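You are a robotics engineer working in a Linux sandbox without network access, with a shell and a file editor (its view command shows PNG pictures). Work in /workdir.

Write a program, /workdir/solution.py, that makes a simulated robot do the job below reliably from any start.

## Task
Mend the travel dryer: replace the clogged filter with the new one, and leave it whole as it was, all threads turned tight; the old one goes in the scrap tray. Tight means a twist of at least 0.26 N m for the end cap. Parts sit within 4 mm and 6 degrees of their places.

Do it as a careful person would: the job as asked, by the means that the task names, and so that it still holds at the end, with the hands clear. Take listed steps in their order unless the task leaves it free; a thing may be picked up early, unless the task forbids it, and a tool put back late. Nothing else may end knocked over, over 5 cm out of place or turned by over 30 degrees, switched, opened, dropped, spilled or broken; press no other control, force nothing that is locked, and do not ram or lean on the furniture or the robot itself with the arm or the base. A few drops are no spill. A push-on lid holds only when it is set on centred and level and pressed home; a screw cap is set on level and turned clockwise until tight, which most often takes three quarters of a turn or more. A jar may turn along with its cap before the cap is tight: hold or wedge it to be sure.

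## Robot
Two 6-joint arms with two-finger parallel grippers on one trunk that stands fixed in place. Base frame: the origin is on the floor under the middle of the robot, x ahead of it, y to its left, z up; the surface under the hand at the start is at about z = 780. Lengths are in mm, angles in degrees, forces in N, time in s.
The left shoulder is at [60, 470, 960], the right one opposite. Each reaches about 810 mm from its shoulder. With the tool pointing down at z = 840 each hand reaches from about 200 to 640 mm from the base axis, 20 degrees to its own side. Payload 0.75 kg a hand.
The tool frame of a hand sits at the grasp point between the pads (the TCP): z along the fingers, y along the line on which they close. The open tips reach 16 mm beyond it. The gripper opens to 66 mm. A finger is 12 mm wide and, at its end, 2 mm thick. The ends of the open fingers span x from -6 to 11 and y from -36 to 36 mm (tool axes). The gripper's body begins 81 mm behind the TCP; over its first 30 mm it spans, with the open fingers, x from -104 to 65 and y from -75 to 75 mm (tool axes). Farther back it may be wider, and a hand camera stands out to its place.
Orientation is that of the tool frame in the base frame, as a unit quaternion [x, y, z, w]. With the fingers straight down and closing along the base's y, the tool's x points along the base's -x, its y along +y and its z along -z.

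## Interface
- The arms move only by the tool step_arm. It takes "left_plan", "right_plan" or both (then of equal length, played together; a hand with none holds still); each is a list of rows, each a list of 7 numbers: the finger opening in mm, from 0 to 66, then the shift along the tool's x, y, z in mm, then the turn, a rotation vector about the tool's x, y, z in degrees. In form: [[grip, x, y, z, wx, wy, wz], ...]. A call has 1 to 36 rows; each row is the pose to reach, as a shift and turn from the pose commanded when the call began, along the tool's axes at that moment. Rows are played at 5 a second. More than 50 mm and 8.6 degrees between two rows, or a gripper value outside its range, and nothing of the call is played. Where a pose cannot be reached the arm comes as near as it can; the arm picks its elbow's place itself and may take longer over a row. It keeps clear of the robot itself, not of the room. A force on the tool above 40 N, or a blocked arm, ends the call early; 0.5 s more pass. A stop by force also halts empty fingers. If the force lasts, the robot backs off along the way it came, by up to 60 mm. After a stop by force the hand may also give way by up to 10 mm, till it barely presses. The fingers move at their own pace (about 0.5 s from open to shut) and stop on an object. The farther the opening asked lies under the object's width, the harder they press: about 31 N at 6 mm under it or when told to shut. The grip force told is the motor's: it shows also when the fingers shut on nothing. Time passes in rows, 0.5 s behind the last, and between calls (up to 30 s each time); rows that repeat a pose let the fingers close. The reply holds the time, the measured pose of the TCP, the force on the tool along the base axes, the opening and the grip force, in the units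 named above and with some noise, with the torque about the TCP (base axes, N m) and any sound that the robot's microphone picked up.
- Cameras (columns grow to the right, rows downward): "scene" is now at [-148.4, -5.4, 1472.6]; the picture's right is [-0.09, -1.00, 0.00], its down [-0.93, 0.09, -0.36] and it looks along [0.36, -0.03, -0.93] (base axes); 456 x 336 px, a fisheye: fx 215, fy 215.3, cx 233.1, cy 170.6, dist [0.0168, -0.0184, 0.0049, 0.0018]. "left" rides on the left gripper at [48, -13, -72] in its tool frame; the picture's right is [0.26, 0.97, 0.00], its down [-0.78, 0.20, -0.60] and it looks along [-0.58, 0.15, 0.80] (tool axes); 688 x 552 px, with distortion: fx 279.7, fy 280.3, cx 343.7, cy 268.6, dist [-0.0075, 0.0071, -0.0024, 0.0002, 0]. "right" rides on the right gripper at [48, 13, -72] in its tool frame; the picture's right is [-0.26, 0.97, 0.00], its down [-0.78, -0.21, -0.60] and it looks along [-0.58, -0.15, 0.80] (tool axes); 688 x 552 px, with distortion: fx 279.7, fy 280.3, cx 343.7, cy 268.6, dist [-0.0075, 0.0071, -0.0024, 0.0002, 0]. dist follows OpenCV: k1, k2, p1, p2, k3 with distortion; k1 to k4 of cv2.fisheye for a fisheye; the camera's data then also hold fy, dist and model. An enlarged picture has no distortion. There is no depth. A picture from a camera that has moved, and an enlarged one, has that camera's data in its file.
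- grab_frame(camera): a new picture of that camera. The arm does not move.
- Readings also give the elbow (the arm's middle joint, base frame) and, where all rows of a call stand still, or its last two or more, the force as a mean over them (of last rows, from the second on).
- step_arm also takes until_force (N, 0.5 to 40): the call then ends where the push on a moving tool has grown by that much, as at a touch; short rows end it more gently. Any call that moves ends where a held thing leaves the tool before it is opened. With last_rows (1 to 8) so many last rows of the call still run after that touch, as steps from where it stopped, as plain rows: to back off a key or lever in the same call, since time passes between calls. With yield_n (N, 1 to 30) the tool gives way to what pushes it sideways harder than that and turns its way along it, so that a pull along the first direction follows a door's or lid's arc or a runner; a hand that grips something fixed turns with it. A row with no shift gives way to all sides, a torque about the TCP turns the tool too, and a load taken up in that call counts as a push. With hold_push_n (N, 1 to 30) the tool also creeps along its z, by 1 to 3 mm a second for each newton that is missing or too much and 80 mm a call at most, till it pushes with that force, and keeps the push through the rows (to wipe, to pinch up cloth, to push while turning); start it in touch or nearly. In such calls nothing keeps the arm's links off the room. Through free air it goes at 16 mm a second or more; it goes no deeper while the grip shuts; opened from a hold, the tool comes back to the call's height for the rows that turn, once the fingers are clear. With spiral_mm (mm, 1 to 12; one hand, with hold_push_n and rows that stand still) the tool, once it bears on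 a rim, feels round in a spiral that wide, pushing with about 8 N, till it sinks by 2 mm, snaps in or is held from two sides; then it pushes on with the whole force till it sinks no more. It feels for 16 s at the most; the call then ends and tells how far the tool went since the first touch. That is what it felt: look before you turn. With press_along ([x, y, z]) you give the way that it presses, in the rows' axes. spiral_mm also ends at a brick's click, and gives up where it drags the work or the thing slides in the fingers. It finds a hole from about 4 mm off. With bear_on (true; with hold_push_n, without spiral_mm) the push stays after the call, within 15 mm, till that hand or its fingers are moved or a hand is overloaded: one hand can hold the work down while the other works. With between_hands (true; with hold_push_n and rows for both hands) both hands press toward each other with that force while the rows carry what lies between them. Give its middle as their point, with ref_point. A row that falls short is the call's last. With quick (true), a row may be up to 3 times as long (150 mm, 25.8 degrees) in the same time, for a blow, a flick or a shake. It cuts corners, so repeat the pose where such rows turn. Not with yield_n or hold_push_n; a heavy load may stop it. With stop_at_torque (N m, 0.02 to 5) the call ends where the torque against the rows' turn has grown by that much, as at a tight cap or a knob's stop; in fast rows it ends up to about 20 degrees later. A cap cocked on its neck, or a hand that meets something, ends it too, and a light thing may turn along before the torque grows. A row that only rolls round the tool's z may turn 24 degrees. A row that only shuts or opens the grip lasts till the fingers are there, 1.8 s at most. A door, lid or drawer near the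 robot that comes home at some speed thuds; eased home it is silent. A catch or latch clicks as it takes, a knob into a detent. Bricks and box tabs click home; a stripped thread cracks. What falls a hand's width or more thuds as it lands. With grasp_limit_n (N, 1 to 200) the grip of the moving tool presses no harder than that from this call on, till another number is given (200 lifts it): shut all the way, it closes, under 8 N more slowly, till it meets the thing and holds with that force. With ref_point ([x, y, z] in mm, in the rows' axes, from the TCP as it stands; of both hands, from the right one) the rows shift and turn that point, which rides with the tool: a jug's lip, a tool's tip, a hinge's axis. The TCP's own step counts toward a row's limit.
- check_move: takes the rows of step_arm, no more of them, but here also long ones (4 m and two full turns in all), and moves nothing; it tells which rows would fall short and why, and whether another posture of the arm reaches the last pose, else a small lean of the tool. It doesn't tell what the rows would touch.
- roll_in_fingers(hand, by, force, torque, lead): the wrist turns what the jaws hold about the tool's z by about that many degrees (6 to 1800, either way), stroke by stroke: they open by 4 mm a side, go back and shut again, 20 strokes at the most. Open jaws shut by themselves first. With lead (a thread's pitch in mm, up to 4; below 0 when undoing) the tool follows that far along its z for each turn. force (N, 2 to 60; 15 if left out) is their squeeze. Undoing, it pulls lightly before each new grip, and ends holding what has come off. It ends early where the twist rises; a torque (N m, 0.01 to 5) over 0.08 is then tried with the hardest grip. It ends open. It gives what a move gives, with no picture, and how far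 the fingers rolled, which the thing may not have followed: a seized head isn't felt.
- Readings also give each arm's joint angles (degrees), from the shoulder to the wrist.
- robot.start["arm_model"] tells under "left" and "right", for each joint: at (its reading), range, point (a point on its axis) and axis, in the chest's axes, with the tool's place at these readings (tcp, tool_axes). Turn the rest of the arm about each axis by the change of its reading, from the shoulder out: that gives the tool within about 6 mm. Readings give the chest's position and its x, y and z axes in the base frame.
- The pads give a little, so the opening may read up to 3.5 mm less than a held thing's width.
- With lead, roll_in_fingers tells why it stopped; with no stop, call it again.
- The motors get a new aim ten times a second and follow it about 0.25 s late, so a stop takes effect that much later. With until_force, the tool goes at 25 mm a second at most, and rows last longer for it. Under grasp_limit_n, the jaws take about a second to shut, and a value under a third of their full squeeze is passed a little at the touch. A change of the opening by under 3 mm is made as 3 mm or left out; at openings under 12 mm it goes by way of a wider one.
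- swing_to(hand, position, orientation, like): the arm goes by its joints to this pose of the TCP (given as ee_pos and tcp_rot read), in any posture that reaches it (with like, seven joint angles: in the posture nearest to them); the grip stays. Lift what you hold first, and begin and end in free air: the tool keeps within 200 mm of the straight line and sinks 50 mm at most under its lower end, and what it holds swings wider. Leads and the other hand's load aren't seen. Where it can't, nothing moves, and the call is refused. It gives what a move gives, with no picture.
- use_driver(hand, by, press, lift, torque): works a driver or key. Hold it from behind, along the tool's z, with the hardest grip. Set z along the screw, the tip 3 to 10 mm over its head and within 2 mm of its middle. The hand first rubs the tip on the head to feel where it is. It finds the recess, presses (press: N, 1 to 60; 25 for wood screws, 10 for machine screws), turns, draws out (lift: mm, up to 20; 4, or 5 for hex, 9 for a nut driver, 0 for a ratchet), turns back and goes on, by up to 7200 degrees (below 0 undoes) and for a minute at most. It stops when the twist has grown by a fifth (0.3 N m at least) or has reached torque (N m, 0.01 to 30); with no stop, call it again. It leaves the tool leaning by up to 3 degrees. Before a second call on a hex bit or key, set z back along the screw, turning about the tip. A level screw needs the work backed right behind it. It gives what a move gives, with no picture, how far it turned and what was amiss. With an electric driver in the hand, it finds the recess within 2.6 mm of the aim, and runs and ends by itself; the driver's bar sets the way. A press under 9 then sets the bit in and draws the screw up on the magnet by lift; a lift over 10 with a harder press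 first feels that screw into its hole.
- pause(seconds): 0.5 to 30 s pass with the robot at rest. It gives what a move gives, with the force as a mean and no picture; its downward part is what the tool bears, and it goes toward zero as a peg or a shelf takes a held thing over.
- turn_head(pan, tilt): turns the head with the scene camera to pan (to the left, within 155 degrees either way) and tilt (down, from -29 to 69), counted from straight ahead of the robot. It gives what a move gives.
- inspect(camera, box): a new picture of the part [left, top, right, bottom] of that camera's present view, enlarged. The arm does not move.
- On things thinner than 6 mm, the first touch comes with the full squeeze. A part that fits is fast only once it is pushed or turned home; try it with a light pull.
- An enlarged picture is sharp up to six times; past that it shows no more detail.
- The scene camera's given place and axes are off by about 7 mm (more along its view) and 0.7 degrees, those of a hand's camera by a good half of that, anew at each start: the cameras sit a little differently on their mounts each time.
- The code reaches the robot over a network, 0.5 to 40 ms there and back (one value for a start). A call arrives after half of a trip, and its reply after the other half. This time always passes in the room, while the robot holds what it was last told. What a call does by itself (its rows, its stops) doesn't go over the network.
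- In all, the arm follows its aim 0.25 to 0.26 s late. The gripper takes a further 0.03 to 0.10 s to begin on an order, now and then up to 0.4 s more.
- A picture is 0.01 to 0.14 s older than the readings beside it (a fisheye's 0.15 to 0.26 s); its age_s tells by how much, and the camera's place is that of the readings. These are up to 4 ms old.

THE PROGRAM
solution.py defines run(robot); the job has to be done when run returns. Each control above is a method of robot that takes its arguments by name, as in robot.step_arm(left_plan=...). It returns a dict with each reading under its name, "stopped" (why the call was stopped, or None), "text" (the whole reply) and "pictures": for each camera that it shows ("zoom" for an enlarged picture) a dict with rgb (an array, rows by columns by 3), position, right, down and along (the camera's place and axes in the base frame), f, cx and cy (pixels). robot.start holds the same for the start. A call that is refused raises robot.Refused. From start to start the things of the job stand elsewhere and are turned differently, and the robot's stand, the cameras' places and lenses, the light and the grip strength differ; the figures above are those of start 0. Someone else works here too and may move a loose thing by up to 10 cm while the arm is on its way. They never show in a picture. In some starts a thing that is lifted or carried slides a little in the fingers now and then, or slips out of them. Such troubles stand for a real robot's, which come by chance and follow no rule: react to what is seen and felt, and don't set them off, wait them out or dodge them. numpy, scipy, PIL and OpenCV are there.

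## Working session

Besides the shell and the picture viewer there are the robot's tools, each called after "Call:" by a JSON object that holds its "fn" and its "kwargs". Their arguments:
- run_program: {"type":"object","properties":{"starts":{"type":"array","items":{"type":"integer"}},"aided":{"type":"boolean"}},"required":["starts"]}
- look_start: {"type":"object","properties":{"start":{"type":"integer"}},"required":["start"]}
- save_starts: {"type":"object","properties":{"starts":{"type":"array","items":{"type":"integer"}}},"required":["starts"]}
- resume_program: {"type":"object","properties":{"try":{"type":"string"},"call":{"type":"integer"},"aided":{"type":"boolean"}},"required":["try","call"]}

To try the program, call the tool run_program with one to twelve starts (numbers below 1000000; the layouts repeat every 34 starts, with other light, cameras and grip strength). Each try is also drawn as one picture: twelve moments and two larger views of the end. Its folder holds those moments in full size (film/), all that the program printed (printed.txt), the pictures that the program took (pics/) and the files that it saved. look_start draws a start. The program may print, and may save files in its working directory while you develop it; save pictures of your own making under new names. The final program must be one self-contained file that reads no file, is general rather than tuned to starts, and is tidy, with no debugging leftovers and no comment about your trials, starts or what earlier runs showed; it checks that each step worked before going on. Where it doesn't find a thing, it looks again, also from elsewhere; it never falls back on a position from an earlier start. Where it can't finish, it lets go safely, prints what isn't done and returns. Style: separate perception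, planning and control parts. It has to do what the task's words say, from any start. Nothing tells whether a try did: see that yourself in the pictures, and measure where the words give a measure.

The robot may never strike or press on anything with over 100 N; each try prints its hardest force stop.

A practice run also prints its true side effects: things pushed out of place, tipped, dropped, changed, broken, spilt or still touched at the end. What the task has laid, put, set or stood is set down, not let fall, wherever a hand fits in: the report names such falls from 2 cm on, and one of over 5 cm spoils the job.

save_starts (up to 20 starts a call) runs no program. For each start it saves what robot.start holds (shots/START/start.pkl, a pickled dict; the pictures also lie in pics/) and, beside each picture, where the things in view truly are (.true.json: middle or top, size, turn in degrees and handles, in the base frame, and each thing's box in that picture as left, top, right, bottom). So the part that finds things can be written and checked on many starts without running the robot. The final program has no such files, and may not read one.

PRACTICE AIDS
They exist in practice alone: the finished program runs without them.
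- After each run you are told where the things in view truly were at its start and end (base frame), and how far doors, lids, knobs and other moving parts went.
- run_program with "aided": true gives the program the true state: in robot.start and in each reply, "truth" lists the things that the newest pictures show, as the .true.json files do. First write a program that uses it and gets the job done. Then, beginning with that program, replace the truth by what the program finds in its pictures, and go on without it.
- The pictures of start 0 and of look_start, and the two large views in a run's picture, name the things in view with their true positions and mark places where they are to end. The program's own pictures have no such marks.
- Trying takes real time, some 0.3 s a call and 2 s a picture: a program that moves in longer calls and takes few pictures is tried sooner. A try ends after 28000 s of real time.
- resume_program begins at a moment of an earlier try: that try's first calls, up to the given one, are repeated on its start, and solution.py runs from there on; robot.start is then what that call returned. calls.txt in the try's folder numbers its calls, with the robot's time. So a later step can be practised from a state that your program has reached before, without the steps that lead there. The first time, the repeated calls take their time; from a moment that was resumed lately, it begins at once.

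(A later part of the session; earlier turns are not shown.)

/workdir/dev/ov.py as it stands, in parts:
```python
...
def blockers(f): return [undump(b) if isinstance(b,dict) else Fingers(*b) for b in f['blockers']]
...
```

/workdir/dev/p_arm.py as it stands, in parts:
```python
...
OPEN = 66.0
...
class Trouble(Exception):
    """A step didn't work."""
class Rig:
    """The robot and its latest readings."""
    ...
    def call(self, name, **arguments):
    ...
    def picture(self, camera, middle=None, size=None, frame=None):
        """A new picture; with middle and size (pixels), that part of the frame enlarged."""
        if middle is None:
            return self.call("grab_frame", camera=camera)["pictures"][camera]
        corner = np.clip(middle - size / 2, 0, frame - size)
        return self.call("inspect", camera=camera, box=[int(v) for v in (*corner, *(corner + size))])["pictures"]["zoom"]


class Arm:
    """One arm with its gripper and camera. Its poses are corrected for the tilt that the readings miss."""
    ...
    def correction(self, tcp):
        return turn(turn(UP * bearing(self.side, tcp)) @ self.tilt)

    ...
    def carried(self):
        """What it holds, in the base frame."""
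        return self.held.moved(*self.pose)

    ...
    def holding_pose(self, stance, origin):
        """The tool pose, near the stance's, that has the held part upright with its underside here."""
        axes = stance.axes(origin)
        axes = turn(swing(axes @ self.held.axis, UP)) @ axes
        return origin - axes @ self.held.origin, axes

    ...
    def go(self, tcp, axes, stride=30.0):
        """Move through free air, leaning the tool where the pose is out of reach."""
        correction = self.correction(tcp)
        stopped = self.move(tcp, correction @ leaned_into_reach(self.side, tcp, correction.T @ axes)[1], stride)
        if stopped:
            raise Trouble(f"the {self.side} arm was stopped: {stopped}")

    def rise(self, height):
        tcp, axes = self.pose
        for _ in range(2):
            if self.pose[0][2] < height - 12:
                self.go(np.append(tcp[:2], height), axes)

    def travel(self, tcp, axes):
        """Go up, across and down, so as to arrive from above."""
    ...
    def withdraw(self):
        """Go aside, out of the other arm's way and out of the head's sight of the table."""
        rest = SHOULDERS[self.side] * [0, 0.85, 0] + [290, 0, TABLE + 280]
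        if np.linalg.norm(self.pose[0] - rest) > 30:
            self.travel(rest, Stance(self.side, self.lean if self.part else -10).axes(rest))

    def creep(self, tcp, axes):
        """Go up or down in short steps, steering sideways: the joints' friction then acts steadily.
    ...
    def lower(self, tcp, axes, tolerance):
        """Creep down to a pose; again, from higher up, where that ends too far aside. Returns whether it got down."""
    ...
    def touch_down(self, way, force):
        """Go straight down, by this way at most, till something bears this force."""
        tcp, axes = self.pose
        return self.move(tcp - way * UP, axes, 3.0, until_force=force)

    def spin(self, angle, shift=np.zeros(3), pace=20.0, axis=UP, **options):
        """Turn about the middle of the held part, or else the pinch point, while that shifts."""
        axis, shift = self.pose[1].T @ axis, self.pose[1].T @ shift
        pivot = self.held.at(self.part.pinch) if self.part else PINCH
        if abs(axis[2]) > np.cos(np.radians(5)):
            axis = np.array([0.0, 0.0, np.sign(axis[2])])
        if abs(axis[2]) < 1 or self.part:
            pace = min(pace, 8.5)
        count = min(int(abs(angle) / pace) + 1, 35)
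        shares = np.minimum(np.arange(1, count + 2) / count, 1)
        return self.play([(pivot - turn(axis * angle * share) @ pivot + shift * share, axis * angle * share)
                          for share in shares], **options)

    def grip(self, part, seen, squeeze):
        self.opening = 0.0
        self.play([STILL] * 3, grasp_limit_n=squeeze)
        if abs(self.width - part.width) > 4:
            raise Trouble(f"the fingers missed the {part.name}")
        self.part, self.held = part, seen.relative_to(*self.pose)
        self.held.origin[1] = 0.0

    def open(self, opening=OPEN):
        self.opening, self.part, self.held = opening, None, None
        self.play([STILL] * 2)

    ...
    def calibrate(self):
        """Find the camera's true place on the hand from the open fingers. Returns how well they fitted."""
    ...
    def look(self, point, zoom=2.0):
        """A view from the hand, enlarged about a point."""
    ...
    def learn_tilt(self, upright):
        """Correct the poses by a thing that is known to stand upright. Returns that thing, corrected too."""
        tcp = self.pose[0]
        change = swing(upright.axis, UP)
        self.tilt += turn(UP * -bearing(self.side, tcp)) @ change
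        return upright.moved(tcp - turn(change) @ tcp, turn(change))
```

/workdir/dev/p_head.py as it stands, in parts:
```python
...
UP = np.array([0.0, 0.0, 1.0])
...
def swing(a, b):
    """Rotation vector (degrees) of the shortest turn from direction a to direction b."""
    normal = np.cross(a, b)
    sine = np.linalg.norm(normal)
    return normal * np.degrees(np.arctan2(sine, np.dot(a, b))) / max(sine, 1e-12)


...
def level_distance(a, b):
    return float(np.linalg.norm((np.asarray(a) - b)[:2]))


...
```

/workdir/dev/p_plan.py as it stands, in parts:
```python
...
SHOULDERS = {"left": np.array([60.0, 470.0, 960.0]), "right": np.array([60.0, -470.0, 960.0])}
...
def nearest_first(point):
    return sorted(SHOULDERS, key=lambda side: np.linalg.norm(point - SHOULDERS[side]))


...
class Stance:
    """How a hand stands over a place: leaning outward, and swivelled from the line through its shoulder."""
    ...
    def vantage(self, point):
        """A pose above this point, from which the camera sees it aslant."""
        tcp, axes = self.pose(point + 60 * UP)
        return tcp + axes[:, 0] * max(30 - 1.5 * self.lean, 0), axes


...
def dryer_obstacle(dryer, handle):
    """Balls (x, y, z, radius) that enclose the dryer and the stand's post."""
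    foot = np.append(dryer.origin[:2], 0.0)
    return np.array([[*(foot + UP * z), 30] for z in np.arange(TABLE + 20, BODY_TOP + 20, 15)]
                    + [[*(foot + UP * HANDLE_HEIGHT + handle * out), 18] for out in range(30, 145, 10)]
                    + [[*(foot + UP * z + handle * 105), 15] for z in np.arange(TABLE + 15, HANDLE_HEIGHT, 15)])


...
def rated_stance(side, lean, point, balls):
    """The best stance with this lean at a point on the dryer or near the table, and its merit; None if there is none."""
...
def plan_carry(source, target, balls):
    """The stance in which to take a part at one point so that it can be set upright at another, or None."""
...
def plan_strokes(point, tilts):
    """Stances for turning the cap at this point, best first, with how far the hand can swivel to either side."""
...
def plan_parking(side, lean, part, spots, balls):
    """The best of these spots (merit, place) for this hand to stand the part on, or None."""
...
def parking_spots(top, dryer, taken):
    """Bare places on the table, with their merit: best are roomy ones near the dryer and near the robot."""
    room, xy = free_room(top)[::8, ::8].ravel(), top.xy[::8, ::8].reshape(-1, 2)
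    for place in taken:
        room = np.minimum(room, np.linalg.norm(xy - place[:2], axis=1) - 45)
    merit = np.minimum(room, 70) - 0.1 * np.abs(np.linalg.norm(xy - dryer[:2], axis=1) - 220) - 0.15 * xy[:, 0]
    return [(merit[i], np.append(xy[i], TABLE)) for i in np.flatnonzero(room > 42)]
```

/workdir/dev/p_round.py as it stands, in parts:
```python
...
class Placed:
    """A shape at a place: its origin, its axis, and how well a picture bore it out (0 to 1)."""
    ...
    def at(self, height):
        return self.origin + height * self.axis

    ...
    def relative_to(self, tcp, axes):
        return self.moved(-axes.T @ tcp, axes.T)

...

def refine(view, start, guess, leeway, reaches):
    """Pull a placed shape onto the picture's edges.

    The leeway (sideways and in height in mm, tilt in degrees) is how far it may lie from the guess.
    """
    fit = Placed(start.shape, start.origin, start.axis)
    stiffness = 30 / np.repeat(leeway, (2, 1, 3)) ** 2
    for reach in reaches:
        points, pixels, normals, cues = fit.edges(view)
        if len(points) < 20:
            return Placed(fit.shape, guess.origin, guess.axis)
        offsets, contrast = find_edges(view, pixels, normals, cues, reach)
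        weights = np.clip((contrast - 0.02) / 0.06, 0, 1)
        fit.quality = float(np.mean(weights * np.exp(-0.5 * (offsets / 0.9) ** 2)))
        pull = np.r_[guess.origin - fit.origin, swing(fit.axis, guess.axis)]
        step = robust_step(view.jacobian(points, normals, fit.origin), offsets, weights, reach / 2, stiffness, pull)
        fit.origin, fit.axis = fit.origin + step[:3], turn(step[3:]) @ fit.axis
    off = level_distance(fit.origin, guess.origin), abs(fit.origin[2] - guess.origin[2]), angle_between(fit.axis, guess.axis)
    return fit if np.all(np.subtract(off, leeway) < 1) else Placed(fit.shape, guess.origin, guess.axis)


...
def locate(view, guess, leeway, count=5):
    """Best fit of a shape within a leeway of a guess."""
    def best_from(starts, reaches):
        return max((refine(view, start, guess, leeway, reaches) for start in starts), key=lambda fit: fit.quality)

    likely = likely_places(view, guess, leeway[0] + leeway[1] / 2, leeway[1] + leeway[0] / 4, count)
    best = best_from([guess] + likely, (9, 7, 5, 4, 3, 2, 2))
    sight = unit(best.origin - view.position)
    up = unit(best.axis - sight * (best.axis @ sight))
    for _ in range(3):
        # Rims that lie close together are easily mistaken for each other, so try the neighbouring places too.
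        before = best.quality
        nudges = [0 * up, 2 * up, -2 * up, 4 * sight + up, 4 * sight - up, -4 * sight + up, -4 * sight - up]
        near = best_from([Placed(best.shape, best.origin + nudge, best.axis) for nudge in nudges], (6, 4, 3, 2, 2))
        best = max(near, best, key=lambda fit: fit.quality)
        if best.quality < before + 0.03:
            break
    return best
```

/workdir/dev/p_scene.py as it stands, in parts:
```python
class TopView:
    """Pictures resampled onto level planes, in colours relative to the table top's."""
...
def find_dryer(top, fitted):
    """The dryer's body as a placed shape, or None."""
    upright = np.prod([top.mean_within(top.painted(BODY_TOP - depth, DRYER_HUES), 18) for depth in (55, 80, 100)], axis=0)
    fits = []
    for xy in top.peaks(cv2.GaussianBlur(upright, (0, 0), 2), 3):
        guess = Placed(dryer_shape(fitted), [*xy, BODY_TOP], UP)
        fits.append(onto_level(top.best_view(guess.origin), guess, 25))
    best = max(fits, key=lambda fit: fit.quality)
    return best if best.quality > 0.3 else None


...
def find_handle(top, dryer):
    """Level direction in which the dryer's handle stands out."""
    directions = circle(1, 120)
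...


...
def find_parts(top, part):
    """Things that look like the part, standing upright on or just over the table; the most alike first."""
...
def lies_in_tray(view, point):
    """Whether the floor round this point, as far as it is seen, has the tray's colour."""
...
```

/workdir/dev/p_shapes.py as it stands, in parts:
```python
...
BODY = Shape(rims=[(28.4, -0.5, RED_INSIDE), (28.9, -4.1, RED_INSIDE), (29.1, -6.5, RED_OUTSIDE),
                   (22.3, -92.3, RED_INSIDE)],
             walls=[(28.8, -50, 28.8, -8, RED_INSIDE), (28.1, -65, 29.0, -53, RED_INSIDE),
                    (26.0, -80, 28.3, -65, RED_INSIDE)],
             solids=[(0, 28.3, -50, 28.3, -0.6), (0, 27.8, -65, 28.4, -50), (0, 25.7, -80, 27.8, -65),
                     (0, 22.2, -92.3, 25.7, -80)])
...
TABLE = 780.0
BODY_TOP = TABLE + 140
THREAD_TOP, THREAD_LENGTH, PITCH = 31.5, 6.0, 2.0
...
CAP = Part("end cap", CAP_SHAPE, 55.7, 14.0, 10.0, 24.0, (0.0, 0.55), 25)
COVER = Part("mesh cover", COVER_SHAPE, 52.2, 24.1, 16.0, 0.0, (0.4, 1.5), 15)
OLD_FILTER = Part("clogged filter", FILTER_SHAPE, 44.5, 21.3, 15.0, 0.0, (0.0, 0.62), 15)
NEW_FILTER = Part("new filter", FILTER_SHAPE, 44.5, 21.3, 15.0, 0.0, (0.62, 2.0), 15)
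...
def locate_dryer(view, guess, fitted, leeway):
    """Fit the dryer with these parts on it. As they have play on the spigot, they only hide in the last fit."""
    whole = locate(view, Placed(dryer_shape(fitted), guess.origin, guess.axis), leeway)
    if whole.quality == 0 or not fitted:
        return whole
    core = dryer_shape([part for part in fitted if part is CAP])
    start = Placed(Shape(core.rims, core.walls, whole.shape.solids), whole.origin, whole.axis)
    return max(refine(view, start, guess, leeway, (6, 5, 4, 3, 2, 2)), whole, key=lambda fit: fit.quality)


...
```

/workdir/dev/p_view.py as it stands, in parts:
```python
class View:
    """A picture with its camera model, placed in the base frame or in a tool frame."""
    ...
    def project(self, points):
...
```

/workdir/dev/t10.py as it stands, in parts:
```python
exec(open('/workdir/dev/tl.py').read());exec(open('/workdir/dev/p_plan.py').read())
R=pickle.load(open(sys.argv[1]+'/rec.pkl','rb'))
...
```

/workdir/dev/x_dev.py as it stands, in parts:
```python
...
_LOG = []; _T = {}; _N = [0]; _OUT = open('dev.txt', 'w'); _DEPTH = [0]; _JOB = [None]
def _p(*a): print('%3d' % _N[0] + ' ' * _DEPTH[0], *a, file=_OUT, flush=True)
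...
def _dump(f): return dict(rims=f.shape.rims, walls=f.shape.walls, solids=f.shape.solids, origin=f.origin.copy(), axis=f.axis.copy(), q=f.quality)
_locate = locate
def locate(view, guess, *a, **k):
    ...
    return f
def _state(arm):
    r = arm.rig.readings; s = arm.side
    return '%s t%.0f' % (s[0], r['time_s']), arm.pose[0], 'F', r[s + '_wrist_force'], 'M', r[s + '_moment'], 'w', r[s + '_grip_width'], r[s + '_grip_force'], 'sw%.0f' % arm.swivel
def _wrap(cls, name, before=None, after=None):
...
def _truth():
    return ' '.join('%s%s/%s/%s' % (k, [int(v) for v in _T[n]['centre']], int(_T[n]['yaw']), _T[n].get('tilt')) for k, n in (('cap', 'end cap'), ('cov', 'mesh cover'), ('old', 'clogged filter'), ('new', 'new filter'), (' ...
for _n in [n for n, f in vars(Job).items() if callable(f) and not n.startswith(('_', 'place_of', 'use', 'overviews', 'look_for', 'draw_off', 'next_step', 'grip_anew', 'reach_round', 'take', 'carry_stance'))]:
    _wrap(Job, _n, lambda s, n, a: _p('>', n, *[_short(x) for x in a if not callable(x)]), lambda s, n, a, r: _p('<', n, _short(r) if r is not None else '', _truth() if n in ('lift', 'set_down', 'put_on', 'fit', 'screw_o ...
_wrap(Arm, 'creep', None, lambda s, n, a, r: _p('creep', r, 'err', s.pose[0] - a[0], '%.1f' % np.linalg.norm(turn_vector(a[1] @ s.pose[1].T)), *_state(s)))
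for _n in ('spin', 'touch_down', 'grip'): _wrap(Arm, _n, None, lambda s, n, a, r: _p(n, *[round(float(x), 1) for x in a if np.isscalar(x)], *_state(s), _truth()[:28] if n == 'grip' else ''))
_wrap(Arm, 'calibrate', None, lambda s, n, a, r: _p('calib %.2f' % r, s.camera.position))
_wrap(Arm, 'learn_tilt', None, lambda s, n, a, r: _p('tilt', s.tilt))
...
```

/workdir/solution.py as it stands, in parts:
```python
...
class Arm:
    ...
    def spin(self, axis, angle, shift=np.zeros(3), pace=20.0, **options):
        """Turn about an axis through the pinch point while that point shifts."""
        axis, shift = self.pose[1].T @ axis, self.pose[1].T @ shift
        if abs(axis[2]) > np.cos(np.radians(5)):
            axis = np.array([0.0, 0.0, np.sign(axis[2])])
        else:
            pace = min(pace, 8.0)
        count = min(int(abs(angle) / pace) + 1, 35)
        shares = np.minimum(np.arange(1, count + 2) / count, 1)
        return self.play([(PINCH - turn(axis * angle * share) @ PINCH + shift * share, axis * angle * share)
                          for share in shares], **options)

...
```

```bash
cd /workdir && python3 - <<'EOF'
s=open('dev/p_arm.py').read()
s=s.replace('''        if abs(axis[2]) < 1 or self.part:
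            pace = min(pace, 8.5)
''','''        else:
            pace = min(pace, 8.0)
''')
open('dev/p_arm.py','w').write(s)
EOF
cp dev/p_job.py dev/old_job3.py
cat > dev/p_job.py <<'EOF'


# ======================================================================================================================
# The job
# ======================================================================================================================

MENDED = [NEW_FILTER, COVER, CAP]
TIGHT = 0.40                            # N m as read, for at least 0.26 in truth
FIRM = 40
OVERVIEW = (160, -520), (700, 640)
SURE = 0.45                             # quality of a fit that shows a part to be there
MOST_TROUBLES = 10


class Bench:
    """What is known of the things on the table, and the close looks that keep it up to date."""

    def __init__(self):
        self.fitted = [OLD_FILTER, COVER, CAP]      # innermost first
        self.loose = {}                             # placed shapes of the other parts, as far as they are known
        self.lost = {}                              # where missing parts were last seen
        self.dryer = self.handle = None             # the top of the dryer's body, and the way its handle points
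        self.top = self.dryer_in_top = self.tray_in_top = None

    @property
    def shift(self):
        """From places in the top view to places as the hand that last saw the dryer has them."""
        return (self.dryer - self.dryer_in_top) * [1, 1, 0]

    @property
    def tray(self):
        return self.tray_in_top + self.shift

    @property
    def obstacles(self):
        return dryer_obstacle(self.dryer, self.handle)

    def place_of(self, part):
        if part in self.fitted:
            return Placed(part.shape, self.dryer + part.seat * UP, UP)
        return self.loose[part]

    def parking(self, side, lean, part):
        taken = [place.origin - self.shift for place in self.loose.values()]
        spots = [(merit, spot + self.shift) for merit, spot in parking_spots(self.top, self.dryer_in_top, taken)]
        return plan_parking(side, lean, part, spots, self.obstacles)

    def lose(self, part, point):
        if part in self.fitted:
            self.fitted.remove(part)
        self.loose.pop(part, None)
        self.lost[part] = point

    def size_up(self, arm):
        """Find the dryer as it stands freely, and with it the hand's tilt. Returns the view and the fit."""
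        view = arm.look(self.dryer)
        guess = Placed(BODY, [*self.dryer[:2], BODY_TOP], UP)
        fit = best_fit(locate_dryer(view, guess, MENDED[:count], (35, 12, 8)) for count in range(4))
        if fit.quality < 0.4:
            raise Trouble("the dryer isn't where it was")
        self.dryer = arm.learn_tilt(fit).origin
        return view, fit

    def check_fitted(self, view, dryer):
        """Make sure that the outermost part on the dryer is the one it should be."""
        while self.fitted and locate_on_dryer(view, dryer, self.fitted[-1]).quality < SURE:
            missing = self.fitted[-1]
            self.lose(missing, self.dryer)
            raise Trouble(f"the {missing.name} isn't on the dryer")

    def see_dryer(self, view, fitted, leeway, rise=0.0):
        """Fit the dryer from near by, and follow it as it rocks in its stand."""
        fit = locate_dryer(view, Placed(BODY, self.dryer + rise * UP, UP), fitted, leeway)
        if fit.quality < 0.3:
            raise Trouble("the dryer isn't where it was")
        self.dryer = np.append(fit.at(THREAD_TOP)[:2], self.dryer[2])
        return fit

    def see_part(self, arm, part, radius):
        view = arm.look(self.place_of(part).at(part.height / 2))
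        if part in self.fitted:
            fit = locate_on_dryer(view, self.see_dryer(view, self.fitted, (radius, 4, 2)), part)
        else:
            guess = Placed(part.shape, self.loose[part].origin, UP)
            fit = self.loose[part] = locate(view, guess, (radius, min(radius, 15), 8))
        if fit.quality < SURE:
            self.lose(part, fit.origin)
            raise Trouble(f"the {part.name} isn't where it was")
        return fit

    def see_cap(self, arm, cap):
        """The cap on its thread, between the open fingers."""
        view = arm.look(cap.origin)
        cap = locate(view, Placed(CAP.shape, cap.origin, UP), (8, 7, 7))
        if cap.quality < SURE:
            raise Trouble("the end cap isn't seen on its thread")
        return cap

    @staticmethod
    def see_held(arm, point=None, zoom=2.0):
        """Find how the held part lies in the fingers. Returns the view."""
        if not arm.holds:
            raise Trouble(f"the {arm.part.name} has slipped out")
        view = arm.look(arm.carried.at(arm.part.height / 2) if point is None else point, zoom)
        fit = locate(view, arm.carried, (10, 10, 20))
        if fit.quality < 0.4:
            raise Trouble(f"the {arm.part.name} isn't seen in the fingers")
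        arm.held = fit.relative_to(*arm.pose)
        view.blockers.append(fit)
        return view

    def held_over_dryer(self, arm, leeway=(4, 2.5, 1), rise=0.0):
        """Look at the held part and the dryer together. Returns how far it is off the spigot's axis and over the body."""
        view = self.see_held(arm, (arm.carried.origin + self.dryer) / 2, 1.7)
        dryer = self.see_dryer(view, [part for part in self.fitted if part is not arm.part], leeway, rise)
        return level_distance(arm.carried.origin, self.dryer), arm.carried.origin[2] - dryer.origin[2]


class Job:
    """The steps of the job. Each starts and ends with empty hands, so that any of them can be tried again."""

    def __init__(self, robot):
        self.rig = Rig(robot)
        self.arms = {side: Arm(self.rig, side) for side in SHOULDERS}
        self.bench = Bench()
        self.scrapped = self.tight = self.cocked = False

    # Looking over the table

    def use(self, side):
        """This arm, with the other one out of its way."""
        for other in self.arms.values():
            if other.side != side:
                other.withdraw()
        return self.arms[side]

    def overviews(self):
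        """Top views of the table: the head's, then those of the hands from several places."""
        yield self.bench.top
        for side, x, y in (("left", 300, 330), ("right", 300, -330), ("left", 330, 100), ("right", 330, -100),
                           ("left", 230, 230), ("right", 230, -230), ("left", 450, 300), ("right", 450, -300)):
            arm, point = self.use(side), np.array([x, y, TABLE + 290])
            arm.travel(point, Stance(side, -10).axes(point))
            yield TopView([arm.look(point, 1)], *OVERVIEW)

    def look_for(self, name, finder):
        for top in self.overviews():
            found = finder(top)
            if found is not None:
                return top, found
        raise Trouble(f"the {name} isn't found")

    def survey(self):
        bench = self.bench
        for arm in self.arms.values():
            arm.withdraw()
        self.rig.call("turn_head", pan=4, tilt=52)
        wide = View(self.rig.picture("scene"))
        tiles = [View(self.rig.picture("scene", wide.project([390, y, TABLE + 20]), np.full(2, 120), wide.size))
                 for y in (-280, 60, 400)]
        bench.top = TopView(tiles, *OVERVIEW)
        for arm in self.arms.values():
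            if arm.camera is None:
                arm.calibrate()
        bench.tray_in_top = self.look_for("scrap tray", find_tray)[1]
        top, dryer = self.look_for("dryer", lambda top: find_dryer(top, bench.fitted))
        bench.handle = find_handle(top, dryer)
        if bench.dryer is None or level_distance(dryer.origin, bench.dryer_in_top) > 10:
            bench.dryer = dryer.origin
        bench.dryer_in_top = dryer.origin
        if OLD_FILTER in bench.fitted:
            for only_filter in find_parts(bench.top, NEW_FILTER)[:1]:
                bench.loose[NEW_FILTER] = only_filter

    def size_up(self, stance):
        """Look the dryer over with this hand, from a place that is true to the stance."""
        arm = self.use(stance.side)
        for _ in range(3):
            aimed = self.bench.dryer + THREAD_TOP * UP
            arm.travel(*Stance(stance.side, stance.lean).vantage(aimed))
            view, dryer = self.bench.size_up(arm)
            if level_distance(self.bench.dryer, aimed) < 12:
                break
        return view, dryer

    def search(self, part):
        """Find a part whose place isn't known, and make sure of it from near by."""
        bench, tried = self.bench, []
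        last = bench.lost.get(part)
        if last is not None and level_distance(last, bench.dryer) < 60:
            if locate_on_dryer(*self.size_up(Stance(nearest_first(last)[0], 25)), part).quality > SURE:
                bench.fitted.append(part)
                raise Trouble(f"the {part.name} is back on the dryer")
        for top in self.overviews():
            candidates = find_parts(top, part)
            if last is not None:
                candidates.sort(key=lambda fit: level_distance(fit.origin, last) > 140)
            for guess in candidates:
                guess.origin += bench.shift
                others = tried + [place.origin for place in bench.loose.values()]
                stance = plan_carry(guess.at(part.pinch), guess.at(part.pinch), bench.obstacles)
                if stance is None or any(level_distance(guess.origin, other) < 30 for other in others):
                    continue
                arm = self.use(stance.side)
                arm.travel(*stance.vantage(guess.at(part.pinch)))
                fit = locate(arm.look(guess.at(part.height / 2)), guess, (35, 15, 8))
                if fit.quality > SURE:
                    bench.loose[part] = fit
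                    return
                tried.append(guess.origin)
        raise Trouble(f"the {part.name} isn't found")

    def place_of(self, part):
        if part not in self.bench.fitted and part not in self.bench.loose:
            self.search(part)
        return self.bench.place_of(part)

    # Taking and putting

    def reach_round(self, stance, part):
        """Bring the open fingers round a part. Returns the arm, and the part as seen from near by."""
        bench, arm = self.bench, self.use(stance.side)
        if part in bench.fitted:
            bench.check_fitted(*self.size_up(stance))
        else:
            for _ in range(3):
                aimed = bench.place_of(part).at(part.pinch)
                arm.travel(*stance.vantage(aimed))
                if level_distance(bench.see_part(arm, part, 35).origin, aimed) < 15:
                    break
        seen = bench.place_of(part)
        arm.go(*stance.pose(seen.at(part.pinch + 40)))
        arm.creep(*stance.pose(seen.at(part.pinch + 24)))
        seen = bench.see_part(arm, part, 7)
        if not arm.lower(*stance.pose(seen.at(part.pinch)), 2.2):
            raise Trouble(f"the fingers don't get round the {part.name}")
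        return arm, seen

    def lift(self, arm):
        bench, part = self.bench, arm.part
        bench.loose.pop(part, None)
        if part in bench.fitted:
            bench.fitted.remove(part)
        self.draw_off(arm)
        arm.rise(arm.pose[0][2] + 35)
        bench.see_held(arm)

    def draw_off(self, arm):
        """Draw a held part that is round the spigot straight off it."""
        origin = arm.carried.origin
        way = self.bench.dryer[2] + THREAD_TOP + 6 - origin[2]
        if level_distance(origin, self.bench.dryer) < 40 and 0 < way < 50:
            tcp, axes = arm.pose
            if not arm.creep(tcp + way * UP, axes):
                raise Trouble(f"the {arm.part.name} doesn't come off")

    def take(self, part, stance):
        arm, seen = self.reach_round(stance, part)
        arm.grip(part, seen, part.squeeze)
        self.lift(arm)
        return arm

    def carry_stance(self, part, target):
        stance = plan_carry(self.place_of(part).at(part.pinch), target + part.pinch * UP, self.bench.obstacles)
        if stance is None:
            raise Trouble(f"no hand can carry the {part.name} there")
        return stance

    def set_down(self, arm, spot, in_tray=False):
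        bench, part = self.bench, arm.part
        rating = rated_stance(arm.side, arm.lean, spot + part.pinch * UP, bench.obstacles)
        if rating is None:
            raise Trouble(f"the {part.name} can't be set down there")
        arm.travel(*arm.holding_pose(rating[1], spot + 40 * UP))
        view = bench.see_held(arm)
        if in_tray and not lies_in_tray(view, spot):
            raise Trouble("the scrap tray isn't where it was")
        arm.go(*arm.holding_pose(rating[1], spot + 20 * UP), 8)
        if not arm.touch_down(50, 4) or not arm.holds or arm.carried.origin[2] > spot[2] + 12:
            raise Trouble(f"the {part.name} doesn't come to stand")
        bench.loose[part] = arm.carried
        arm.open(min(part.width + 14, OPEN))
        arm.rise(arm.pose[0][2] + 50)
        arm.open()
        bench.see_part(arm, part, 10)

    def park(self, arm):
        spot = self.bench.parking(arm.side, arm.lean, arm.part)
        if spot is None:
            raise Trouble(f"there is no room for the {arm.part.name}")
        self.set_down(arm, spot)

    def bring(self, part, stance, highest):
        """Fetch a part and lower it over the spigot till it bears, at most this high over its seat."""
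        bench = self.bench
        bench.check_fitted(*self.size_up(stance))
        arm = self.take(part, stance)

        def pose(height):
            return arm.holding_pose(Stance(arm.side, arm.lean), bench.dryer + height * UP)

        arm.travel(*pose(THREAD_TOP + 50))
        bench.held_over_dryer(arm)
        arm.go(*pose(THREAD_TOP + 32))
        arm.creep(*pose(THREAD_TOP + 16))
        bench.held_over_dryer(arm)
        arm.lower(*pose(THREAD_TOP + 2), 1.3)
        if part is not CAP:
            arm.creep(*pose(part.seat + 3))
        arm.touch_down(25, 4)
        aside, height = bench.held_over_dryer(arm)
        if aside > 3 or height > part.seat + highest:
            raise Trouble(f"the {part.name} doesn't go on")
        bench.fitted.append(part)
        return arm

    # The cover and the filters

    def take_off(self, part):
        point = self.bench.place_of(part).at(part.pinch)
        for lean in (20, 30, 10, 40):
            for side in nearest_first(point):
                if (rated_stance(side, lean, point, self.bench.obstacles)
                        and self.bench.parking(side, lean, part) is not None):
                    return self.park(self.take(part, Stance(side, lean)))
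        raise Trouble(f"there is no room for the {part.name}")

    def scrap_filter(self):
        arm = self.take(OLD_FILTER, self.carry_stance(OLD_FILTER, self.bench.tray))
        self.set_down(arm, self.bench.tray, in_tray=True)
        self.scrapped = True

    def fit(self, part):
        arm = self.bring(part, self.carry_stance(part, self.bench.dryer), 3.5)
        arm.open()
        arm.rise(arm.pose[0][2] + 50)
        self.bench.see_part(arm, part, 6)

    # The cap

    def strokes(self, suits=lambda stance: True):
        tilts = {side: arm.correction(self.bench.dryer) for side, arm in self.arms.items()}
        for stance, sweep in plan_strokes(self.bench.dryer + (CAP.seat + CAP.pinch) * UP, tilts):
            if suits(stance):
                return stance, sweep
        raise Trouble("no hand can turn the end cap")

    def grip_anew(self, arm, stance, cap, squeeze):
        """Swing the open fingers round the cap to this stance, centre them and grip. Returns the cap as seen."""
        arm.spin(stance.swivel - arm.swivel)
        cap = self.bench.see_cap(arm, cap)
        goal, axes = stance.pose(cap.at(CAP.pinch))
        for _ in range(3):
            error = goal - arm.pose[0]
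            centred = np.linalg.norm(error[:2]) < 2.5 and error[2] < 5
            if centred and error[2] > -2.5:
                break
            if stance.lean and abs(stance.swivel) > 20:
                # Arriving by the same swing each time leaves the joints' friction as it was.
                arm.spin(-0.5 * stance.swivel, error)
                arm.spin(0.5 * stance.swivel)
                continue
            if not centred:
                arm.go(goal + 25 * UP, axes)
            arm.creep(goal, axes)
        arm.grip(CAP, cap, squeeze)
        return cap

    def comes_off(self, arm):
        """Lift the cap a little. Where the dryer comes along, set it back."""
        tcp, axes = arm.pose
        arm.creep(tcp + 6 * UP, axes)
        if self.bench.held_over_dryer(arm, (8, 9, 3), 5)[1] > CAP.seat + THREAD_LENGTH + 3:
            return True
        arm.touch_down(40, 3)
        return False

    def unscrew(self):
        bench = self.bench
        stance, sweep = self.strokes(lambda stance: bench.parking(stance.side, stance.lean, CAP) is not None)
        arm, cap = self.reach_round(stance, CAP)
        advance = PITCH * sweep / 180
        loosened = cap.origin[2] - bench.dryer[2] - CAP.seat
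        seated = None
        for _ in range(2200 // (2 * sweep)):
            cap = self.grip_anew(arm, Stance(stance.side, stance.lean, -sweep), cap, FIRM)
            if seated is None:
                seated = cap.origin[2] - (loosened if loosened > 2.5 else 0)
                arm.spin(25, pace=5, stop_at_torque=0.8)
            stopped = arm.spin(sweep - arm.swivel, advance * UP, 9, stop_at_torque=0.2)
            if (stopped or cap.origin[2] + advance > seated + THREAD_LENGTH) and self.comes_off(arm):
                self.cocked = False
                self.lift(arm)
                return self.park(arm)
            arm.open()
        raise Trouble("the end cap doesn't come off")

    def screw_on(self):
        bench = self.bench
        if CAP in bench.fitted:
            stance, sweep = self.strokes()
            arm, cap = self.reach_round(stance, CAP)
            arm.grip(CAP, cap, CAP.squeeze)
        else:
            point = self.place_of(CAP).at(CAP.pinch)
            stance, sweep = self.strokes(lambda stance: rated_stance(stance.side, stance.lean, point, bench.obstacles))
            arm = self.bring(CAP, rated_stance(stance.side, stance.lean, point, bench.obstacles)[1], THREAD_LENGTH + 3.5)
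        for _ in range(2200 // (2 * sweep)):
            angle = -sweep - arm.swivel
            stopped = arm.spin(angle, PITCH * angle / 360 * UP, 9, stop_at_torque=0.15)
            cap = arm.carried
            arm.open()
            cap = self.grip_anew(arm, Stance(stance.side, stance.lean, 10 if stopped else sweep), cap,
                                 FIRM if stopped else CAP.squeeze)
            if stopped and self.tighten(arm, cap):
                arm.open()
                arm.rise(arm.pose[0][2] + 50)
                bench.check_fitted(*self.size_up(stance))
                self.tight = True
                return
        raise Trouble("the end cap doesn't get tight")

    def tighten(self, arm, cap):
        """Turn the gripped cap on in small steps. Returns whether it got tight."""
        high = cap.origin[2] - self.bench.dryer[2] > CAP.seat + 4
        for _ in range(20):
            arm.spin(-1.5)
            if high and arm.twist > TIGHT / 2:
                self.cocked = True
                raise Trouble("the end cap binds before it is down")
            if arm.twist > TIGHT:
                return True
        return False

    # The whole

    def next_step(self):
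        """Do the next thing that is missing."""
        fitted = self.bench.fitted
        holding = [arm for arm in self.arms.values() if arm.part]
        wrong = fitted != MENDED[:len(fitted)]
        if holding:
            self.park(holding[0])
        elif CAP in fitted and (wrong or self.cocked):
            self.unscrew()
        elif wrong and fitted != [OLD_FILTER]:
            self.take_off(fitted[-1])
        elif not self.scrapped:
            self.scrap_filter()
        elif len(fitted) < 2:
            self.fit(MENDED[len(fitted)])
        else:
            self.screw_on()

    def get_clear(self):
        """After a trouble: let go of what is on the dryer or has slipped out, and keep the rest."""
        for arm in self.arms.values():
            if arm.part and arm.part not in self.bench.fitted:
                if arm.holds:
                    self.draw_off(arm)
                    continue
                self.bench.lose(arm.part, arm.pose[0])
            if arm.opening < OPEN:
                arm.open()

    def do(self):
        troubles, surveyed = 0, False
        while not self.tight and troubles < MOST_TROUBLES:
            try:
                if not surveyed:
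                    self.get_clear()
                    self.survey()
                    surveyed = True
                self.next_step()
            except Trouble as trouble:
                print(f"Trouble: {trouble}.")
                troubles, surveyed = troubles + 1, False
        for arm in self.arms.values():
            arm.withdraw()


def run(robot):
    Job(robot).do()
EOF
python3 - <<'EOF'
import re
s=open('/workdir/dev/p_job.py').read()
s=s.replace("while self.fitted and locate_on_dryer","if self.fitted and locate_on_dryer").replace("MOST_TROUBLES = 10","MOST_TROUBLES = 4")
open('/workdir/dev/p_job.py','w').write(s)
s=open('/workdir/dev/p_round.py').read()
s=s.replace('''def refine(''','''def best_fit(fits):
    return max(fits, key=lambda fit: fit.quality)


def refine(''',1)
s=s.replace("return max((refine(view, start, guess, leeway, reaches) for start in starts), key=lambda fit: fit.quality)","return best_fit(refine(view, start, guess, leeway, reaches) for start in starts)")
s=s.replace("best = max(near, best, key=lambda fit: fit.quality)","best = best_fit([near, best])")
open('/workdir/dev/p_round.py','w').write(s)
s=open('/workdir/dev/p_shapes.py').read()
s=s.replace("return max(refine(view, start, guess, leeway, (6, 5, 4, 3, 2, 2)), whole, key=lambda fit: fit.quality)","return best_fit([refine(view, start, guess, leeway, (6, 5, 4, 3, 2, 2)), whole])")
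open('/workdir/dev/p_shapes.py','w').write(s)
s=open('/workdir/dev/p_scene.py').read()
s=s.replace("best = max(fits, key=lambda fit: fit.quality)","best = best_fit(fits)")
open('/workdir/dev/p_scene.py','w').write(s)
s=open('/workdir/dev/p_plan.py').read()
s=s.replace("foot = np.append(dryer.origin[:2], 0.0)","foot = np.append(dryer[:2], 0.0)")
open('/workdir/dev/p_plan.py','w').write(s)
s=open('/workdir/dev/x_dev.py').read()
a=s.index('_locate = locate');b=s.index('def _state')
s=s[:a]+'''def _logged(fn):
    def w(view, guess, *a, **k):
        _IN[0] += 1
        try: f = fn(view, guess, *a, **k)
        finally: _IN[0] -= 1
        who = _inspect.stack()[1].function
        if view.blockers and who != 'onto_level' and not _IN[0]:
            who = {'locate_dryer': 'see_dryer', 'locate_on_dryer': 'see_on'}.get(fn.__name__, who)
            if _inspect.stack()[1].function == '<genexpr>':
                _BEST.append(f)
                if len(_BEST) < 4: return f
                g = best_fit(_BEST); _BEST.clear(); who = 'sizeup_dryer'
            else: g = f
            _LOG[-1]['view'] = (view.position, view.axes)
            _LOG[-1]['fits'].append(dict(who=who, guess=_dump(guess), fit=_dump(g), args=[[p.name for p in x] if isinstance(x, list) else getattr(x, 'name', x) for x in a], blockers=[_dump(b) if isinstance(b, Placed) else (b.tcp, b.axes, b.opening) for b in view.blockers]))
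            arm = _JOB[0].arms[_LOG[-1]['cam']]; t = g.relative_to(*arm.pose)
            _p('#%d' % (len(_LOG) - 1), who, 'q%.2f' % g.quality, g.origin, 'd', g.origin - guess.origin, 'tilt', swing(UP, g.axis)[:2], 'tool', t.origin, swing(-UP, t.axis)[:2])
        return f
    return w
_IN = [0]; _BEST = []
locate, locate_dryer, locate_on_dryer = map(_logged, (locate, locate_dryer, locate_on_dryer))
'''+s[b:]
s=s.replace("'take', 'carry_stance'))","'take_', 'carry_stance', 'size_up', 'get_clear', 'do'))").replace("('lift', 'set_down', 'put_on', 'fit', 'screw_on', 'survey', 'search') else '')","('lift', 'set_down', 'bring', 'fit', 'screw_on', 'survey', 'search') else '')")
s=s.replace("_wrap(Arm, 'calibrate'","_wrap(Bench, 'held_over_dryer', None, lambda s, n, a, r: _p('over', np.array(r), _truth()[:28]))\n_wrap(Arm, 'calibrate'")
open('/workdir/dev/x_dev.py','w').write(s)
EOF
dev/mk.sh x_dev.py; cat dev/t6.py | head -40
```

```text
exec(open('/workdir/dev/tl.py').read())
ims=[]
for s in (0,1,2,4,5,6,7,8,9,10,11):
    L=pickle.load(open(f'runs/012_start{s}/log.pkl','rb'));T=L[-1]['truth'];t0=time.time()
    top=TopView([View(e['pic']) for e in L[3:]],(160,-500),(660,560))
    d=find_dryer(top,[OLD_FILTER,COVER,CAP]);tr=find_tray(top);n=find_part(top,NEW_FILTER);o=[find_part(top,p) for p in (CAP,COVER,OLD_FILTER)]
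    e=lambda p,k:None if p is None else p[:2]-T[k]['centre'][:2]
    h=find_handle(top,d) if d else [1,0]
    c=np.array(T['end cap']['centre'][:2])
    print(s,top.white.round(),'dryer',d and (round(d.quality,2),e(d.origin,'end cap')),'h %.0f'%(np.degrees(np.arctan2(h[1],h[0]))-T['end cap']['yaw']),'tray',e(tr,'scrap tray'),'new',n and (round(n.quality,2),e(n.origin,'new filter')),'%.1fs'%(time.time()-t0))
    im=(np.clip(top.colours(780)*200,0,255)).astype(np.uint8)[...,::-1].copy();f=free_room(top);im[f>55]=im[f>55]*[.7,1,.7];im[f==0]//=np.uint8(2)
    ims.append(im[::-1,::-1].copy())
mont(ims[:9],3)
```

```bash
cd /workdir && sed -i 's/n=find_part(top,NEW_FILTER);o=\[find_part(top,p) for p in (CAP,COVER,OLD_FILTER)\]/n=(find_parts(top,NEW_FILTER)+[None])[0]/' dev/t6.py && python3 dev/t6.py
```

```text
0 [145. 141. 130.] dryer (0.68, array([ 1.69, -2.26])) h 2 tray [-3.5 -4.5] new (0.83, array([2.1 , 0.86])) 2.4s
1 [155. 164. 151.] dryer (0.7, array([ 7.09, 13.3 ])) h 4 tray [ 4.27 13.81] new (0.82, array([ 9.72, 15.95])) 2.5s
2 [131. 134. 127.] dryer (0.69, array([16.59, -4.96])) h 5 tray [ 16. -10.] new (0.83, array([20.27, -3.4 ])) 2.4s
4 [154. 157. 150.] dryer (0.7, array([-7.02, -0.39])) h 4 tray [-5.89 -4.95] new (0.86, array([-6.28,  0.77])) 2.3s
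5 [123. 125. 120.] dryer (0.69, array([ 13.62, -19.4 ])) h 5 tray [ 12.99 -16.95] new (0.79, array([ 17.86, -18.83])) 2.1s
6 [124. 130. 129.] dryer (0.67, array([18.29,  7.14])) h -1 tray [8.85 5.84] new (0.83, array([24.53, 13.16])) 1.9s
7 [127. 132. 135.] dryer (0.72, array([-7.65,  4.99])) h 4 tray [-5.58 11.27] new (0.79, array([-1.34,  3.58])) 2.5s
8 [122. 124. 120.] dryer (0.66, array([-10.24,   1.03])) h -0 tray [-12.74   3.68] new (0.7, array([-6.35,  3.25])) 2.0s
9 [134. 142. 137.] dryer (0.68, array([ 3.29, -5.78])) h 4 tray [-0.48 -9.25] new (0.8, array([ 6.56, -3.71])) 2.3s
10 [157. 159. 153.] dryer (0.69, array([  4.41, -11.22])) h 4 tray [-1.27 -8.81] new (0.82, array([ 11.81, -10.79])) 2.0s
11 [124. 115. 103.] dryer (0.68, array([18.36, -5.38])) h 4 tray [ 13.62 -10.6 ] new (0.83, array([18.5 , -2.92])) 2.1s
```

Call:
{"fn": "run_program", "kwargs": {"starts": [0,5,6,7], "aided": true}}

```text
start 0: the program ran to its end; ended at 462 s after 351 calls; force stops 0; side effects: none; picture: runs/026_start0/film.png
truly, at the start (base frame, mm): dryer stand middle [355.0, -51.0, 838.0], turned -71.0 degrees; cordless travel dryer middle [362.0, -71.0, 872.0], turned -71.0 degrees; new filter middle [347.0, 134.0, 799.0], turned -103.0 degrees; mesh cover middle [341.0, -14.0, 932.0], turned -71.0 degrees; end cap middle [341.0, -14.0, 952.0], turned -71.0 degrees; scrap tray top [322.0, -291.0, 784.0], turned -104.0 degrees; filter board middle [347.0, 134.0, 784.0], turned -103.0 degrees; scrap tray middle [322.0, -291.0, 793.0], turned -104.0 degrees; dryer leaflet middle [605.0, -74.0, 913.0], turned -77.0 degrees
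truly, at the end (base frame, mm): dryer stand middle [355.0, -51.0, 838.0], turned -71.0 degrees; cordless travel dryer middle [362.0, -71.0, 872.0], turned -71.0 degrees; mesh cover middle [342.0, -15.0, 932.0], turned -68.0 degrees; end cap middle [342.0, -14.0, 952.0], turned -130.0 degrees; clogged filter middle [326.0, -298.0, 795.0], turned -106.0 degrees; scrap tray top [322.0, -291.0, 784.0], turned -104.0 degrees; scrap tray middle [322.0, -291.0, 793.0], turned -104.0 degrees; filter board middle [347.0, 134.0, 784.0], turned -103.0 degrees; hairbrush middle [563.0, 386.0, 796.0], turned 9.0 degrees; hair clump middle [635.0, 398.0, 816.0]; tail comb middle [245.0, -670.0, 759.0], turned -82.0 degrees; hairbrush middle [574.0, 240.0, 796.0], turned 1.0 degrees

start 5: the program ran to its end; ended at 459 s after 351 calls; force stops 0; side effects: none; picture: runs/026_start5/film.png
truly, at the start (base frame, mm): dryer stand middle [382.0, 134.0, 838.0], turned -77.0 degrees; cordless travel dryer middle [386.0, 114.0, 872.0], turned -77.0 degrees; new filter middle [379.0, 320.0, 799.0], turned -104.0 degrees; mesh cover middle [373.0, 173.0, 932.0], turned -77.0 degrees; end cap middle [373.0, 173.0, 952.0], turned -77.0 degrees; scrap tray top [355.0, -94.0, 784.0], turned -124.0 degrees; filter board middle [379.0, 320.0, 784.0], turned -104.0 degrees; tail comb middle [295.0, -470.0, 759.0], turned -82.0 degrees; dryer leaflet middle [651.0, 133.0, 913.0], turned -86.0 degrees; hairbrush middle [624.0, 440.0, 796.0], turned 1.0 degrees; hair clump middle [696.0, 442.0, 814.0]
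truly, at the end (base frame, mm): dryer stand middle [382.0, 134.0, 838.0], turned -77.0 degrees; cordless travel dryer middle [386.0, 114.0, 872.0], turned -78.0 degrees; new filter middle [374.0, 173.0, 931.0], turned -121.0 degrees; mesh cover middle [374.0, 173.0, 932.0], turned -80.0 degrees; end cap middle [373.0, 173.0, 952.0], turned -78.0 degrees; clogged filter middle [364.0, -90.0, 795.0], turned -64.0 degrees; scrap tray top [355.0, -94.0, 784.0], turned -124.0 degrees; filter board middle [379.0, 320.0, 784.0], turned -104.0 degrees; tail comb middle [295.0, -470.0, 759.0], turned -82.0 degrees; scrap tray middle [355.0, -94.0, 793.0], turned -124.0 degrees
truly, parts that move: sideboard top drawer slides from 0 (shut) to 400 (open) mm: 0 at the start, 0 to 0 on the way, 0 at the end; sideboard right door turns from 0 (shut) to 88 (open) degrees: 0 at the start, 0 to 0 on the way, 0 at the end
Trouble: the left arm was stopped: stopped in row 6 (left hand): the held thing left the tool; the commanded pose is now the measured one.

start 6: the program ran to its end; ended at 461 s after 357 calls; force stops 0; side effects: none; picture: runs/026_start6/film.png
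truly, at the start (base frame, mm): dryer stand middle [426.0, 126.0, 838.0], turned -107.0 degrees; cordless travel dryer middle [420.0, 106.0, 872.0], turned -107.0 degrees; new filter middle [450.0, 342.0, 799.0], turned -74.0 degrees; mesh cover middle [438.0, 164.0, 932.0], turned -107.0 degrees; end cap middle [438.0, 164.0, 952.0], turned -107.0 degrees; scrap tray top [398.0, -93.0, 784.0], turned -77.0 degrees; scrap tray middle [398.0, -93.0, 793.0], turned -77.0 degrees; filter board middle [450.0, 342.0, 784.0], turned -74.0 degrees
truly, at the end (base frame, mm): dryer stand middle [426.0, 126.0, 838.0], turned -107.0 degrees; cordless travel dryer middle [420.0, 106.0, 872.0], turned -108.0 degrees; new filter middle [438.0, 164.0, 931.0], turned -95.0 degrees; mesh cover middle [437.0, 163.0, 932.0], turned -121.0 degrees; end cap middle [438.0, 164.0, 952.0], turned -110.0 degrees; clogged filter middle [390.0, -99.0, 795.0], turned -131.0 degrees; scrap tray top [397.0, -93.0, 784.0], turned -77.0 degrees; filter board middle [450.0, 342.0, 784.0], turned -74.0 degrees; tail comb middle [345.0, -470.0, 759.0], turned -82.0 degrees; scrap tray middle [397.0, -93.0, 793.0], turned -77.0 degrees
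truly, parts that move: sideboard top drawer slides from 0 (shut) to 400 (open) mm: 0 at the start, 0 to 0 on the way, 0 at the end; sideboard middle drawer slides from 0 (shut) to 400 (open) mm: 0 at the start, 0 to 0 on the way, 0 at the end; sideboard right door turns from 0 (shut) to 88 (open) degrees: 0 at the start, 0 to 0 on the way, 0 at the end
Trouble: the mesh cover isn't where it was.

start 7: the program ran to its end; ended at 472 s after 366 calls; force stops 0; side effects: none; picture: runs/026_start7/film.png
truly, at the start (base frame, mm): dryer stand middle [408.0, 71.0, 838.0], turned -73.0 degrees; cordless travel dryer middle [414.0, 51.0, 872.0], turned -73.0 degrees; new filter middle [353.0, 279.0, 799.0], turned -103.0 degrees; mesh cover middle [396.0, 109.0, 932.0], turned -73.0 degrees; end cap middle [396.0, 109.0, 952.0], turned -73.0 degrees; scrap tray top [344.0, -144.0, 784.0], turned -79.0 degrees; filter board middle [353.0, 279.0, 784.0], turned -103.0 degrees; scrap tray middle [344.0, -144.0, 793.0], turned -79.0 degrees
truly, at the end (base frame, mm): dryer stand middle [408.0, 71.0, 838.0], turned -73.0 degrees; cordless travel dryer middle [414.0, 51.0, 872.0], turned -73.0 degrees; new filter middle [397.0, 109.0, 931.0], turned -119.0 degrees; mesh cover middle [397.0, 109.0, 932.0], turned -73.0 degrees; end cap middle [397.0, 109.0, 952.0], turned -145.0 degrees; clogged filter middle [348.0, -142.0, 795.0], turned -91.0 degrees; scrap tray top [344.0, -144.0, 784.0], turned -79.0 degrees; filter board middle [353.0, 279.0, 784.0], turned -103.0 degrees; tail comb middle [295.0, -520.0, 759.0], turned -82.0 degrees; scrap tray middle [344.0, -144.0, 793.0], turned -79.0 degrees
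truly, parts that move: sideboard top drawer slides from 0 (shut) to 400 (open) mm: 0 at the start, 0 to 0 on the way, 0 at the end; sideboard right door turns from 0 (shut) to 88 (open) degrees: 0 at the start, 0 to 0 on the way, 0 at the end
Trouble: the left arm was stopped: stopped in row 5 (left hand): the held thing left the tool; the commanded pose is now the measured one.
Trouble: the end cap isn't where it was.
```

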